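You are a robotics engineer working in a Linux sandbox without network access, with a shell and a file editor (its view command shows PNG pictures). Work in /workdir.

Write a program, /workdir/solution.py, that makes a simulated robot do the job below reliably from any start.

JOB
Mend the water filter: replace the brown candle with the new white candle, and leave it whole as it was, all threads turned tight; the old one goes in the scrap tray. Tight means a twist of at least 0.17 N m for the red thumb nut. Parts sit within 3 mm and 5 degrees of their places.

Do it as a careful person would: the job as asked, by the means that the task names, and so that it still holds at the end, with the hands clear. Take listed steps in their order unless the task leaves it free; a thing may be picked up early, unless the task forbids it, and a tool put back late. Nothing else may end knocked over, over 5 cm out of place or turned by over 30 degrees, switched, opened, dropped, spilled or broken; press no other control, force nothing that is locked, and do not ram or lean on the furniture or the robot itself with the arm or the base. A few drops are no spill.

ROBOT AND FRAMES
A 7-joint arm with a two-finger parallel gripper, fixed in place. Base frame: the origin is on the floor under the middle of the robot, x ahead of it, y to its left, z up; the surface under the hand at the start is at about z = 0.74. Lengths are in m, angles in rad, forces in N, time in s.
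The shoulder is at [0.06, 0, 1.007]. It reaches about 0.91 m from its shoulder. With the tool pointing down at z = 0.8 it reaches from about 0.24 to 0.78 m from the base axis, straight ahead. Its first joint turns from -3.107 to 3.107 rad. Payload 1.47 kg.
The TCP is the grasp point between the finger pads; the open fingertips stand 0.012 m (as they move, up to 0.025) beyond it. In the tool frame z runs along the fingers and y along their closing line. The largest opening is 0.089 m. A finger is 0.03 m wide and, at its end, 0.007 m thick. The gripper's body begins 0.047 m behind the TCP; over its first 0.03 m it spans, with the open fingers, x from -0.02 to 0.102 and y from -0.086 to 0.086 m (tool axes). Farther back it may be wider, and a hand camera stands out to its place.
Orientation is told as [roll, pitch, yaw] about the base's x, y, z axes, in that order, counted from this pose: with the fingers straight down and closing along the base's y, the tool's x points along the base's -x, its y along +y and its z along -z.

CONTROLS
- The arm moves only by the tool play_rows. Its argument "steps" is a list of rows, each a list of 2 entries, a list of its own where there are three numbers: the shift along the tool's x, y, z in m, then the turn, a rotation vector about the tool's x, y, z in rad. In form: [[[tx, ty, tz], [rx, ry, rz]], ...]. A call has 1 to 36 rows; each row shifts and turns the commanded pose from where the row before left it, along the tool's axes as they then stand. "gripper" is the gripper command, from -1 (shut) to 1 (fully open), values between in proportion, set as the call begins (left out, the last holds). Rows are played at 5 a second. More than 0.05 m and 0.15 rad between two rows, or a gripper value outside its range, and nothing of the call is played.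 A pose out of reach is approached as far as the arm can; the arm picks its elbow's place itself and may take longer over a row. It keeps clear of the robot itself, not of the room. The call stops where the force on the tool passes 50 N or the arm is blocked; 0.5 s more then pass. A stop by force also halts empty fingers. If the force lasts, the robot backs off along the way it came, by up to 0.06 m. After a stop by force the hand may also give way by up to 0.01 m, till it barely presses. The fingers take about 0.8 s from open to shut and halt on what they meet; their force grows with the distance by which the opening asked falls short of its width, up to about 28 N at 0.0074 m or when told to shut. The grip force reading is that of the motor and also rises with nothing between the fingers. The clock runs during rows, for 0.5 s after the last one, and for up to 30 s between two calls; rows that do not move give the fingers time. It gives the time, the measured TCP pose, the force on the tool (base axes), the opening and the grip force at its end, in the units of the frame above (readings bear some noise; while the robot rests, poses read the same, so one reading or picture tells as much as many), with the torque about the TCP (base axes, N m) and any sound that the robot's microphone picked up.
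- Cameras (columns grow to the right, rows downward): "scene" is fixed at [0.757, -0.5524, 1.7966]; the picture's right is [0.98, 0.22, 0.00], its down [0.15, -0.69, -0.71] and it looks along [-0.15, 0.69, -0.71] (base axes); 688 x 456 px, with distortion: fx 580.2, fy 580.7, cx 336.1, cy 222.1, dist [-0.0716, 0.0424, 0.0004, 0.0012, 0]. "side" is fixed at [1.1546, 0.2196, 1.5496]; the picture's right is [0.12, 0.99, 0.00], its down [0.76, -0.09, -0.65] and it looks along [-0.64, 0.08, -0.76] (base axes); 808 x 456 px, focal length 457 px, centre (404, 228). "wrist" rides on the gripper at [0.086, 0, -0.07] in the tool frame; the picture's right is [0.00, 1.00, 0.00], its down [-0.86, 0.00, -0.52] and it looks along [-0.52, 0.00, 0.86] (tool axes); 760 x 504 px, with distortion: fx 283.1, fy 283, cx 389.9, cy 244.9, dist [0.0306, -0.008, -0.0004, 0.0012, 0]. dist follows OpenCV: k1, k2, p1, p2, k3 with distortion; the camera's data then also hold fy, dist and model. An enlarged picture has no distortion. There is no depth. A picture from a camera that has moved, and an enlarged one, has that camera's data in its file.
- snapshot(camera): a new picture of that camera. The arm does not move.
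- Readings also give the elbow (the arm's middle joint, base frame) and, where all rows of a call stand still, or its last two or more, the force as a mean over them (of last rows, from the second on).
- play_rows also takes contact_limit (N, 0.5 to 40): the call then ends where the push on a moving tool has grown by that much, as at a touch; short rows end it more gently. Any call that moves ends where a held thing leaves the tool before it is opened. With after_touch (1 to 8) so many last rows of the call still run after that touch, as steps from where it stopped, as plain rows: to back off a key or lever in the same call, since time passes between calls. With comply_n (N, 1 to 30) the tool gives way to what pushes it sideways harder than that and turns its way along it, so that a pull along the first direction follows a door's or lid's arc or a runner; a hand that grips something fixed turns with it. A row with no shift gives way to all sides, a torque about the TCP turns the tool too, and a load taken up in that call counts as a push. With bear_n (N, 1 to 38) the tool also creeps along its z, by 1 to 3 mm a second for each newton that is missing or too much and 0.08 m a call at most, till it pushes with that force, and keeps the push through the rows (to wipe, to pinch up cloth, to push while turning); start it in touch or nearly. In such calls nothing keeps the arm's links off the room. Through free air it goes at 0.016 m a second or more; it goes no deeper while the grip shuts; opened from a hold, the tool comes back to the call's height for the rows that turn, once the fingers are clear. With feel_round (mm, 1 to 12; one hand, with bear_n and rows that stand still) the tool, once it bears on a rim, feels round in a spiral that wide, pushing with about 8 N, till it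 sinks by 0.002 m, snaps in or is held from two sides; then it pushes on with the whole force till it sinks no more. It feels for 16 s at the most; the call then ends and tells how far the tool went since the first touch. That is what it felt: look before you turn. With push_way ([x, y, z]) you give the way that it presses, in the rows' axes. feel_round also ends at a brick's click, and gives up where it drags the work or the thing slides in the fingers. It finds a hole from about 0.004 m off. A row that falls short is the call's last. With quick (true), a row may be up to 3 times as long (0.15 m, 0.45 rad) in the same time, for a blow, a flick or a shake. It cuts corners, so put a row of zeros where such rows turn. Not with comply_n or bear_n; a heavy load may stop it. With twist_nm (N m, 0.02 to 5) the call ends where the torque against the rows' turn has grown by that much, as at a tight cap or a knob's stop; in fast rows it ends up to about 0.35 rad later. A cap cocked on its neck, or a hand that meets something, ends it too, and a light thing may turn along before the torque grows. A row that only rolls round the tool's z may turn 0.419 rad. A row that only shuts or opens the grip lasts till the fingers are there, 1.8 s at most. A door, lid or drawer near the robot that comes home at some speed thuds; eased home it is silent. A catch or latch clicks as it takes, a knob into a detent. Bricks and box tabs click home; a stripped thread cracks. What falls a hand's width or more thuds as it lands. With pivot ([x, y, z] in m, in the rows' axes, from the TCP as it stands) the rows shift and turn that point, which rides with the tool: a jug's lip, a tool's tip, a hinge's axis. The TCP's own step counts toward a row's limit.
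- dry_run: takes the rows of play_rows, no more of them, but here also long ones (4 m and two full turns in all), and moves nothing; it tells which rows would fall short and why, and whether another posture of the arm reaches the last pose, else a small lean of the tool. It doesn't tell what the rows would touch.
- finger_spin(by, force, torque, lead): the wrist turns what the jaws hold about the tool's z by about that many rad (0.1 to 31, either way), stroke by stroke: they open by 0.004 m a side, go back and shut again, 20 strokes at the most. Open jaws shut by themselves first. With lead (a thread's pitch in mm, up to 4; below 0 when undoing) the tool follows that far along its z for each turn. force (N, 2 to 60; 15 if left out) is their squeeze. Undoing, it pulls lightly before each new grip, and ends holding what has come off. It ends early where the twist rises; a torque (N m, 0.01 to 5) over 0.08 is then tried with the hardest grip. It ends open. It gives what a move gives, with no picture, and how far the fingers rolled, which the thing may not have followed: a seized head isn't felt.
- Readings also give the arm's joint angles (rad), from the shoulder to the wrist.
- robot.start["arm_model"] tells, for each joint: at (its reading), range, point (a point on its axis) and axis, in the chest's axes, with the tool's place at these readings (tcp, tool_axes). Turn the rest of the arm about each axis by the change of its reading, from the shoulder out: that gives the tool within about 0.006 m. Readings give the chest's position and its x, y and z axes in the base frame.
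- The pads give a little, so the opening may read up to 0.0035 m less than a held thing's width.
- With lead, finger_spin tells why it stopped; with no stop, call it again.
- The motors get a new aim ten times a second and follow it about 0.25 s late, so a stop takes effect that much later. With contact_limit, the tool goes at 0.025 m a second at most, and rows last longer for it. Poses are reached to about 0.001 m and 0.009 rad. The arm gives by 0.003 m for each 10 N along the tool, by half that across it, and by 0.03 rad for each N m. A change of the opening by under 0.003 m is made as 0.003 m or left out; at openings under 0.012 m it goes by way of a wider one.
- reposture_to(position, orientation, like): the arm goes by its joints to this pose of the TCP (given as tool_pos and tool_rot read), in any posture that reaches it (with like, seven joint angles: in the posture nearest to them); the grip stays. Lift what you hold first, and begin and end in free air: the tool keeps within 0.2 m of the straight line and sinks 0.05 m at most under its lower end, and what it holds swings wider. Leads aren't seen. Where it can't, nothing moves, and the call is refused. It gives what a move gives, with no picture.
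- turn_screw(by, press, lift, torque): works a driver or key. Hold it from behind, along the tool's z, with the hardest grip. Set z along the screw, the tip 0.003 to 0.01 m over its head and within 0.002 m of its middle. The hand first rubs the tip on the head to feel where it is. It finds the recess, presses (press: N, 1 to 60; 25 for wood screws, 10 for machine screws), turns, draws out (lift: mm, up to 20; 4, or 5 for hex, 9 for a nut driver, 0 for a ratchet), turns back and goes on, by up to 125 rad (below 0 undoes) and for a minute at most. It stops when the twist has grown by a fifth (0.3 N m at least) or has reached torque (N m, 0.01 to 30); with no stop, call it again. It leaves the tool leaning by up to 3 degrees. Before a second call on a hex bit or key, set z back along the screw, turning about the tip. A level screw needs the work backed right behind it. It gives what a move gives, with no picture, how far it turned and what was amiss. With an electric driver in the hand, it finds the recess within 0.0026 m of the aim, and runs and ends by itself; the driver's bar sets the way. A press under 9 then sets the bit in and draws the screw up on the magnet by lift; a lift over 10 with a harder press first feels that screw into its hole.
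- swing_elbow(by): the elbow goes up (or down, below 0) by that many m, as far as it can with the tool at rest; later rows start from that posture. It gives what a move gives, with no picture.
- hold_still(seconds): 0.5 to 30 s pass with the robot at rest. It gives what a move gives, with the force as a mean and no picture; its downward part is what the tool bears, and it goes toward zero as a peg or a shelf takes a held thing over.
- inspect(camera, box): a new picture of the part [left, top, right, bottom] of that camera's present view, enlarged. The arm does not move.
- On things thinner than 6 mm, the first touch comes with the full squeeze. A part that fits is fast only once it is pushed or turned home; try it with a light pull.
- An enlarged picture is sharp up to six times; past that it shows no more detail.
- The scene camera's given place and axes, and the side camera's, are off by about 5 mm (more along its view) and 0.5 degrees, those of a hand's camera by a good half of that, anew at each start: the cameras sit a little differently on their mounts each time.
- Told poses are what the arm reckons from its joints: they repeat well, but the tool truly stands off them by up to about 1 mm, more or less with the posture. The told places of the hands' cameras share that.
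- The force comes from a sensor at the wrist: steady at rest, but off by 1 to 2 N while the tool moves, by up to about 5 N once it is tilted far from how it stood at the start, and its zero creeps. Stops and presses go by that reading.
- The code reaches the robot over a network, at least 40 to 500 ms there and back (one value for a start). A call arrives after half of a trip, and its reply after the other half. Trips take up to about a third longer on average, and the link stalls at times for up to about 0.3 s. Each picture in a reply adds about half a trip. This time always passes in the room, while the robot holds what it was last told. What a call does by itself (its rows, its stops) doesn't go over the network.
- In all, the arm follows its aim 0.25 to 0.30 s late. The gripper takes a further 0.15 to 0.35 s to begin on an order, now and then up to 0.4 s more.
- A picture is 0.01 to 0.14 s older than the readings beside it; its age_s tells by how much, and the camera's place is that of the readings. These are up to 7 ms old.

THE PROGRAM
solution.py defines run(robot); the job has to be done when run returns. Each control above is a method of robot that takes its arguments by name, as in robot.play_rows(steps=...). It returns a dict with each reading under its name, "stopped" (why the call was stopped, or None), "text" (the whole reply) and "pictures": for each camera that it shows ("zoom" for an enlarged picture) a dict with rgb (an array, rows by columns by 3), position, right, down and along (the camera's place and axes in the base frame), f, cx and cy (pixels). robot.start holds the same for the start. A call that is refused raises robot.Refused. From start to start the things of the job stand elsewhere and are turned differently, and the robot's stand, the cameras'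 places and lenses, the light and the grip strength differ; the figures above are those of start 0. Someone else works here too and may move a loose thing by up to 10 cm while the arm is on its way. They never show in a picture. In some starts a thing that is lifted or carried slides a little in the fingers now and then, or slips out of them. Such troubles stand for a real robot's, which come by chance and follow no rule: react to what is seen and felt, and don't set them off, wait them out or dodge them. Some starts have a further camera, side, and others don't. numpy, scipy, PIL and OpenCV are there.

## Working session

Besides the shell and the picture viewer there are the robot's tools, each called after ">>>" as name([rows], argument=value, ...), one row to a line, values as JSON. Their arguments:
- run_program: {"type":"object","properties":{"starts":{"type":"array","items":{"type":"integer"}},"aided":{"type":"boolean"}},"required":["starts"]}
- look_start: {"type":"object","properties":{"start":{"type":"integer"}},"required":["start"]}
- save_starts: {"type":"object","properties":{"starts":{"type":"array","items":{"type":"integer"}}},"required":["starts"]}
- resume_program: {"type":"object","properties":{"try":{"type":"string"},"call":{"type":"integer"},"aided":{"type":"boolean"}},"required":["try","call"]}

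Start 0 reads:
clock: 0.0
tool_pos: [0.2867, 0.3196, 1.0847]
tool_rot: [0.0, 0.0, 0.0]
contact_force: [0.0, 0.0, 0.0]
wrist_torque: [0.0, 0.0, 0.0]
opening: 0.0889
gripper_force: 0.0
joint angles: [0.953, -0.293, 0.002, 2.005, 0.0, 1.429, -2.187]
elbow: [0.0398, -0.0281, 1.3031]
chest position: [0.0001, -0.0001, 1.0069]
chest axes: [[1.0, 0.0004, 0.0], [-0.0004, 1.0, 0.0], [0.0, 0.0, 1.0]]
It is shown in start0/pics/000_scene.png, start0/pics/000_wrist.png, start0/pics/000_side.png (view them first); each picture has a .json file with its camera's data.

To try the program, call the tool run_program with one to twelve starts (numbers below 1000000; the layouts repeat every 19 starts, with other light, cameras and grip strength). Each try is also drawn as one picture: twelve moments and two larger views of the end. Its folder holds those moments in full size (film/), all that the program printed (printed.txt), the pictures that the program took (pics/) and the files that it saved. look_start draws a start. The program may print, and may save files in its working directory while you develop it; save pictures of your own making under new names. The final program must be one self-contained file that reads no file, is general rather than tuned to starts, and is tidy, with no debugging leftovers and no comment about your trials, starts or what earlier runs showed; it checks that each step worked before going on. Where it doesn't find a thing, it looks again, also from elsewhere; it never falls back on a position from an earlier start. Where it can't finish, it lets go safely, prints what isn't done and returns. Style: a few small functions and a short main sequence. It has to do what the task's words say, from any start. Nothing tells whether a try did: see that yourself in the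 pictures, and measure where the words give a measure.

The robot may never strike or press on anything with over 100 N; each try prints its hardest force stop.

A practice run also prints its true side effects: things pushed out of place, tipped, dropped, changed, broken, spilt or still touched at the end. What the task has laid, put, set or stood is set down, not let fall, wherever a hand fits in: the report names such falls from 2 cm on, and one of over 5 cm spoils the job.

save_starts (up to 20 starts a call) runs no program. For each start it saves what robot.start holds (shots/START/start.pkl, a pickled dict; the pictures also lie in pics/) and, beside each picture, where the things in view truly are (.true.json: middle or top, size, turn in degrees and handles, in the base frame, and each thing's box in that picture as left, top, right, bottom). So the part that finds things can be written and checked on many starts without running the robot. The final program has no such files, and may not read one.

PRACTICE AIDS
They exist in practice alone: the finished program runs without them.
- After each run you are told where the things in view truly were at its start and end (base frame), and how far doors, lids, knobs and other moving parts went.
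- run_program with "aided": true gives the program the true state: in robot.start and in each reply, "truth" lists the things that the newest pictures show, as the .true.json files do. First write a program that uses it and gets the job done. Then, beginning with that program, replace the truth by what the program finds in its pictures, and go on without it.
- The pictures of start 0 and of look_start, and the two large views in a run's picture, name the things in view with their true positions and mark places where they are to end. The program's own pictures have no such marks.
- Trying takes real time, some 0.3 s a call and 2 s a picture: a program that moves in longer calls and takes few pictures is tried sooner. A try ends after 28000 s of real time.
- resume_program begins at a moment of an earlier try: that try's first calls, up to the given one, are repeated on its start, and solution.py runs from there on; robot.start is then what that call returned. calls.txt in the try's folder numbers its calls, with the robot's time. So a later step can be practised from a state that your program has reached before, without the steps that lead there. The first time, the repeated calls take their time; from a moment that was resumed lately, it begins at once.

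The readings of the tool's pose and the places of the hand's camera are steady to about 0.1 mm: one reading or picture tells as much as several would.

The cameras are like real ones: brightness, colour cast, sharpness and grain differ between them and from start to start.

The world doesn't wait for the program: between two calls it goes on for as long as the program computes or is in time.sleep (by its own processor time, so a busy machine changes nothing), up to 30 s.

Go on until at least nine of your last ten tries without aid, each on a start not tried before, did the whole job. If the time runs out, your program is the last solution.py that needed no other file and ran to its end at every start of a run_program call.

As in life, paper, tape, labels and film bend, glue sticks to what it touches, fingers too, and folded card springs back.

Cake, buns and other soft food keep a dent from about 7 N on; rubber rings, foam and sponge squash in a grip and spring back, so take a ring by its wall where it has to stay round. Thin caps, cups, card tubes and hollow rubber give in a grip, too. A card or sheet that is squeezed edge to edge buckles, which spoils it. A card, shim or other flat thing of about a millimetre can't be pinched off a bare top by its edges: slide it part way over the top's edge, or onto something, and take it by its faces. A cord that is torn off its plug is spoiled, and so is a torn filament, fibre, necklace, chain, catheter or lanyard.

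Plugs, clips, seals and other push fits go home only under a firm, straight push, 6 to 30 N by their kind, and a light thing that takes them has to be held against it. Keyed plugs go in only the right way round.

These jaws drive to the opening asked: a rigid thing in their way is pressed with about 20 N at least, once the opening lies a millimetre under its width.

```bash
cd /workdir; ls -laR . | head -50; for f in start0/pics/*.json; do echo $f; cat $f; echo; done; nproc; python3 -V
```

```text
.:
total 16
drwxr-xr-x  4 agent agent 4096 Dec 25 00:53 .
drwxr-xr-x 22 root  root  4096 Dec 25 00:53 ..
drwxr-xr-x  2 agent agent 4096 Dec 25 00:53 pics
drwxr-xr-x  3 agent agent 4096 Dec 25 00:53 start0

./pics:
total 8
drwxr-xr-x 2 agent agent 4096 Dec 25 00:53 .
drwxr-xr-x 4 agent agent 4096 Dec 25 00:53 ..

./start0:
total 12
drwxr-xr-x 3 agent agent 4096 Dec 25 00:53 .
drwxr-xr-x 4 agent agent 4096 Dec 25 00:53 ..
drwxr-xr-x 2 agent agent 4096 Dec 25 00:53 pics

./start0/pics:
total 1372
drwxr-xr-x 2 agent agent   4096 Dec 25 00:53 .
drwxr-xr-x 3 agent agent   4096 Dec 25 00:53 ..
-rw-r--r-- 1 agent agent    275 Jan  1  1970 000_scene.json
-rw-r--r-- 1 agent agent 417944 Jan  1  1970 000_scene.png
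-rw-r--r-- 1 agent agent    196 Jan  1  1970 000_side.json
-rw-r--r-- 1 agent agent 495062 Jan  1  1970 000_side.png
-rw-r--r-- 1 agent agent    275 Jan  1  1970 000_wrist.json
-rw-r--r-- 1 agent agent 463865 Jan  1  1970 000_wrist.png
start0/pics/000_scene.json
{"position": [0.757, -0.5524, 1.7966], "right": [0.9765, 0.2157, 0.0], "down": [0.1524, -0.6899, -0.7077], "along": [-0.1527, 0.6911, -0.7065], "f": 580.2, "cx": 336.1, "cy": 222.1, "fy": 580.7, "dist": [-0.0716, 0.0424, 0.0004, 0.0012, 0], "model": "radial", "age_s": 0.101}
start0/pics/000_side.json
{"position": [1.1546, 0.2196, 1.5496], "right": [0.1221, 0.9925, 0.0], "down": [0.7585, -0.0933, -0.645], "along": [-0.6402, 0.0788, -0.7642], "f": 457.0, "cx": 404.0, "cy": 228.0, "age_s": 0.089}
start0/pics/000_wrist.json
{"position": [0.2009, 0.3192, 1.1554], "right": [-0.0001, 1.0, -0.0002], "down": [0.8553, 0.0001, 0.5182], "along": [0.5182, -0.0001, -0.8553], "f": 283.1, "cx": 389.9, "cy": 244.9, "fy": 283.0, "dist": [0.0306, -0.008, -0.0004, 0.0012, 0], "model": "radial", "age_s": 0.099}
2
Python 3.13.15
```

View /workdir/start0/pics/000_scene.png

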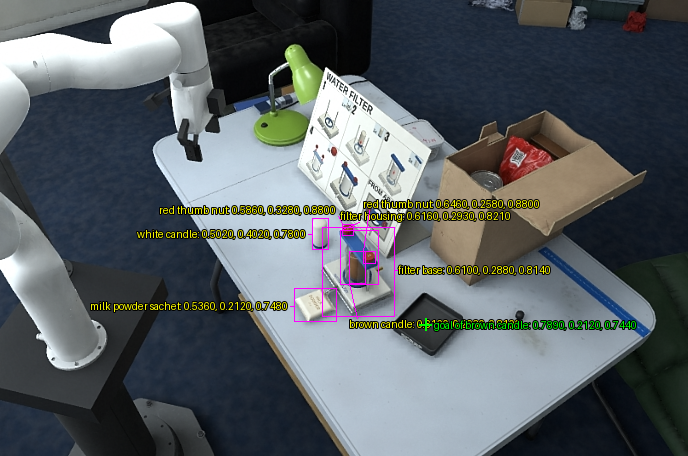

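View /workdir/start0/pics/000_wrist.png

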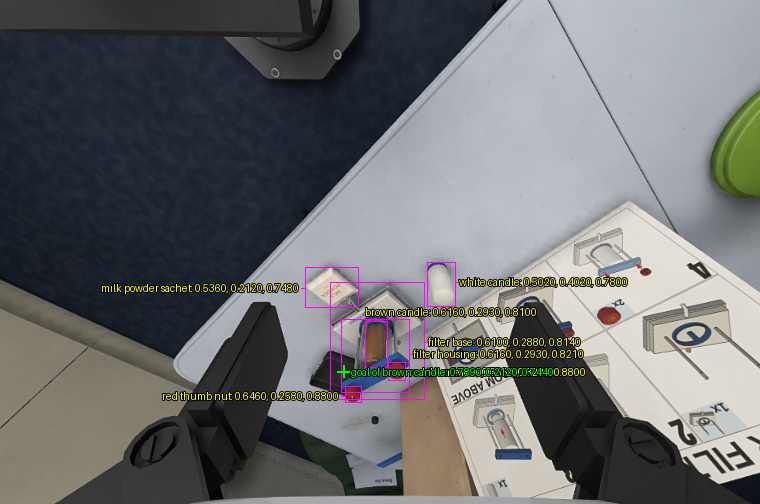

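View /workdir/start0/pics/000_side.png

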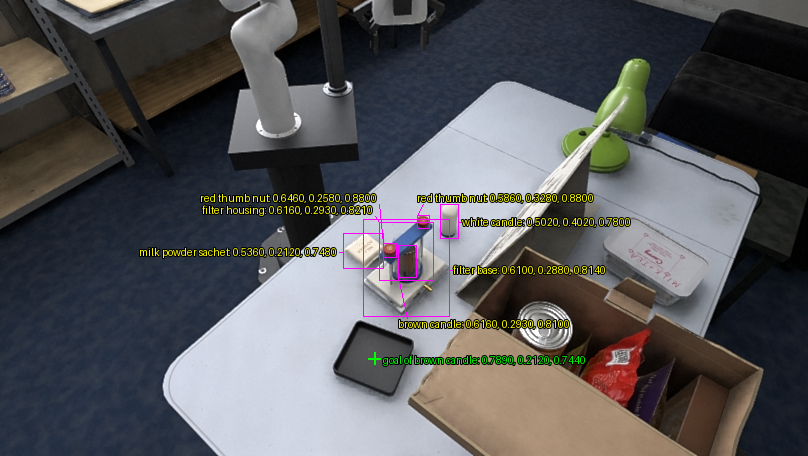

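>>> save_starts(starts=[0,1,2,3,4,5,6,7,8,9,10,11,12,13,14,15,16,17,18])

```text
shots/0: start.pkl, pics/000_scene.true.json, pics/000_wrist.true.json, pics/000_side.true.json
shots/1: start.pkl, pics/000_scene.true.json, pics/000_wrist.true.json, pics/000_side.true.json
shots/2: start.pkl, pics/000_scene.true.json, pics/000_wrist.true.json, pics/000_side.true.json
shots/3: start.pkl, pics/000_scene.true.json, pics/000_wrist.true.json, pics/000_side.true.json
shots/4: start.pkl, pics/000_scene.true.json, pics/000_wrist.true.json, pics/000_side.true.json
shots/5: start.pkl, pics/000_scene.true.json, pics/000_wrist.true.json, pics/000_side.true.json
shots/6: start.pkl, pics/000_scene.true.json, pics/000_wrist.true.json, pics/000_side.true.json
shots/7: start.pkl, pics/000_scene.true.json, pics/000_wrist.true.json, pics/000_side.true.json
shots/8: start.pkl, pics/000_scene.true.json, pics/000_wrist.true.json, pics/000_side.true.json
shots/9: start.pkl, pics/000_scene.true.json, pics/000_wrist.true.json, pics/000_side.true.json
shots/10: start.pkl, pics/000_scene.true.json, pics/000_wrist.true.json, pics/000_side.true.json
shots/11: start.pkl, pics/000_scene.true.json, pics/000_wrist.true.json, pics/000_side.true.json
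shots/12: start.pkl, pics/000_scene.true.json, pics/000_wrist.true.json, pics/000_side.true.json
shots/13: start.pkl, pics/000_scene.true.json, pics/000_wrist.true.json, pics/000_side.true.json
shots/14: start.pkl, pics/000_scene.true.json, pics/000_wrist.true.json, pics/000_side.true.json
shots/15: start.pkl, pics/000_scene.true.json, pics/000_wrist.true.json, pics/000_side.true.json
shots/16: start.pkl, pics/000_scene.true.json, pics/000_wrist.true.json, pics/000_side.true.json
shots/17: start.pkl, pics/000_scene.true.json, pics/000_wrist.true.json, pics/000_side.true.json
shots/18: start.pkl, pics/000_scene.true.json, pics/000_wrist.true.json, pics/000_side.true.json
```

```bash
cd /workdir; ls shots/0 shots/0/pics; cat shots/0/pics/000_scene.true.json; echo; python3 -c "
import pickle
s=pickle.load(open('shots/0/start.pkl','rb'))
for k,v in s.items():
    if k=='pictures':
        for c,p in v.items():
            print(c,{a:(b if a!='rgb' else b.shape) for a,b in p.items()})
    else: print(k,':',v)
"
```

```text
shots/0:
pics
start.pkl

shots/0/pics:
000_scene.json
000_scene.png
000_scene.true.json
000_side.json
000_side.png
000_side.true.json
000_wrist.json
000_wrist.png
000_wrist.true.json
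{"time_s": 0.0, "things": [{"name": "filter base", "centre": [0.61, 0.288, 0.814], "size": [0.15, 0.151, 0.148], "yaw": -49.0, "tilt": 0, "foot_top_z": [0.74, 0.888], "box": [322, 227, 394, 316]}, {"name": "white candle", "centre": [0.502, 0.402, 0.78], "size": [0.036, 0.036, 0.08], "yaw": -48.0, "tilt": 0, "foot_top_z": [0.74, 0.82], "box": [312, 218, 328, 249]}, {"name": "filter housing", "centre": [0.616, 0.293, 0.821], "size": [0.12, 0.056, 0.103], "yaw": -49.0, "tilt": 0, "foot_top_z": [0.77, 0.873], "box": [340, 230, 378, 284]}, {"name": "red thumb nut", "centre": [0.586, 0.328, 0.88], "size": [0.024, 0.024, 0.015], "yaw": -49.0, "tilt": 0, "foot_top_z": [0.873, 0.888], "box": [342, 224, 353, 235]}, {"name": "red thumb nut", "centre": [0.646, 0.258, 0.88], "size": [0.024, 0.024, 0.015], "yaw": -49.0, "tilt": 0, "foot_top_z": [0.873, 0.888], "box": [363, 251, 375, 263]}, {"name": "brown candle", "centre": [0.616, 0.293, 0.81], "size": [0.036, 0.036, 0.08], "yaw": -49.0, "tilt": 0, "foot_top_z": [0.77, 0.85], "box": [349, 251, 365, 283]}, {"name": "scrap tray", "top": [0.789, 0.212, 0.744], "size": [0.104, 0.114], "yaw": -29.0}, {"name": "milk powder sachet", "centre": [0.536, 0.212, 0.748], "size": [0.068, 0.07, 0.017], "yaw": -50.0, "tilt": 0, "foot_top_z": [0.74, 0.757], "box": [294, 288, 336, 321]}]}
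stopped : None
text : clock: 0.0
tool_pos: [0.2867, 0.3196, 1.0847]
tool_rot: [0.0, 0.0, 0.0]
contact_force: [0.0, 0.0, 0.0]
wrist_torque: [0.0, 0.0, 0.0]
opening: 0.0889
gripper_force: 0.0
joint angles: [0.953, -0.293, 0.002, 2.005, 0.0, 1.429, -2.187]
elbow: [0.0398, -0.0281, 1.3031]
chest position: [0.0001, -0.0001, 1.0069]
chest axes: [[1.0, 0.0004, 0.0], [-0.0004, 1.0, 0.0], [0.0, 0.0, 1.0]]
clock : 0.0
tool_pos : [0.2867, 0.3196, 1.0847]
tool_rot : [0.0, 0.0, 0.0]
contact_force : [0.0, 0.0, 0.0]
wrist_torque : [0.0, 0.0, 0.0]
opening : 0.0889
gripper_force : 0.0
joint angles : [0.953, -0.293, 0.002, 2.005, 0.0, 1.429, -2.187]
elbow : [0.0398, -0.0281, 1.3031]
chest position : [0.0001, -0.0001, 1.0069]
chest axes : [[1.0, 0.0004, 0.0], [-0.0004, 1.0, 0.0], [0.0, 0.0, 1.0]]
scene {'position': array([ 0.757 , -0.5524,  1.7966]), 'right': array([0.9765, 0.2157, 0.    ]), 'down': array([ 0.1524, -0.6899, -0.7077]), 'along': array([-0.1527,  0.6911, -0.7065]), 'f': 580.2, 'cx': 336.1, 'cy': 222.1, 'fy': 580.7, 'dist': array([-0.0716,  0.0424,  0.0004,  0.0012,  0.    ]), 'model': 'radial', 'age_s': 0.101, 'rgb': (456, 688, 3)}
wrist {'position': array([0.2009, 0.3192, 1.1554]), 'right': array([-1.e-04,  1.e+00, -2.e-04]), 'down': array([8.553e-01, 1.000e-04, 5.182e-01]), 'along': array([ 5.182e-01, -1.000e-04, -8.553e-01]), 'f': 283.1, 'cx': 389.9, 'cy': 244.9, 'fy': 283.0, 'dist': array([ 0.0306, -0.008 , -0.0004,  0.0012,  0.    ]), 'model': 'radial', 'age_s': 0.099, 'rgb': (504, 760, 3)}
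side {'position': array([1.1546, 0.2196, 1.5496]), 'right': array([0.1221, 0.9925, 0.    ]), 'down': array([ 0.7585, -0.0933, -0.645 ]), 'along': array([-0.6402,  0.0788, -0.7642]), 'f': 457.0, 'cx': 404.0, 'cy': 228.0, 'age_s': 0.089, 'rgb': (456, 808, 3)}
arm_model : {'at': [0.95225, -0.29322, 0.00122, 2.00469, -0.00017, 1.4296, -2.1876], 'range': [[-3.05433, 3.05433], [-2.02458, 2.05949], [-3.05433, 3.05433], [-0.05236, 3.15905], [-3.05433, 3.05433], [-1.65806, 3.10669], [-3.05433, 3.05433]], 'point': [[0.06, 0.0, 0.0], [0.06, 0.0, 0.0], [0.0109, -0.069, 0.2805], [0.04, -0.028, 0.2957], [0.2426, 0.2574, 0.3244], [0.2426, 0.2574, 0.3244], [0.2866, 0.3194, 0.2274]], 'axis': [[0.0, 0.0, 1.0], [-0.8147, 0.5798, 0.0], [-0.1676, -0.2355, 0.9573], [-0.8154, 0.5789, -0.0003], [0.5732, 0.8073, -0.1402], [-0.8154, 0.5789, -0.0005], [0.0007, 0.0001, -1.0]], 'slides': [False, False, False, False, False, False, False], 'tcp': [0.2867, 0.3194, 0.0776], 'tool_axes': [[-1.0, 0.0005, -0.0007], [0.0005, 1.0, 0.0001], [0.0007, 0.0001, -1.0]]}
```

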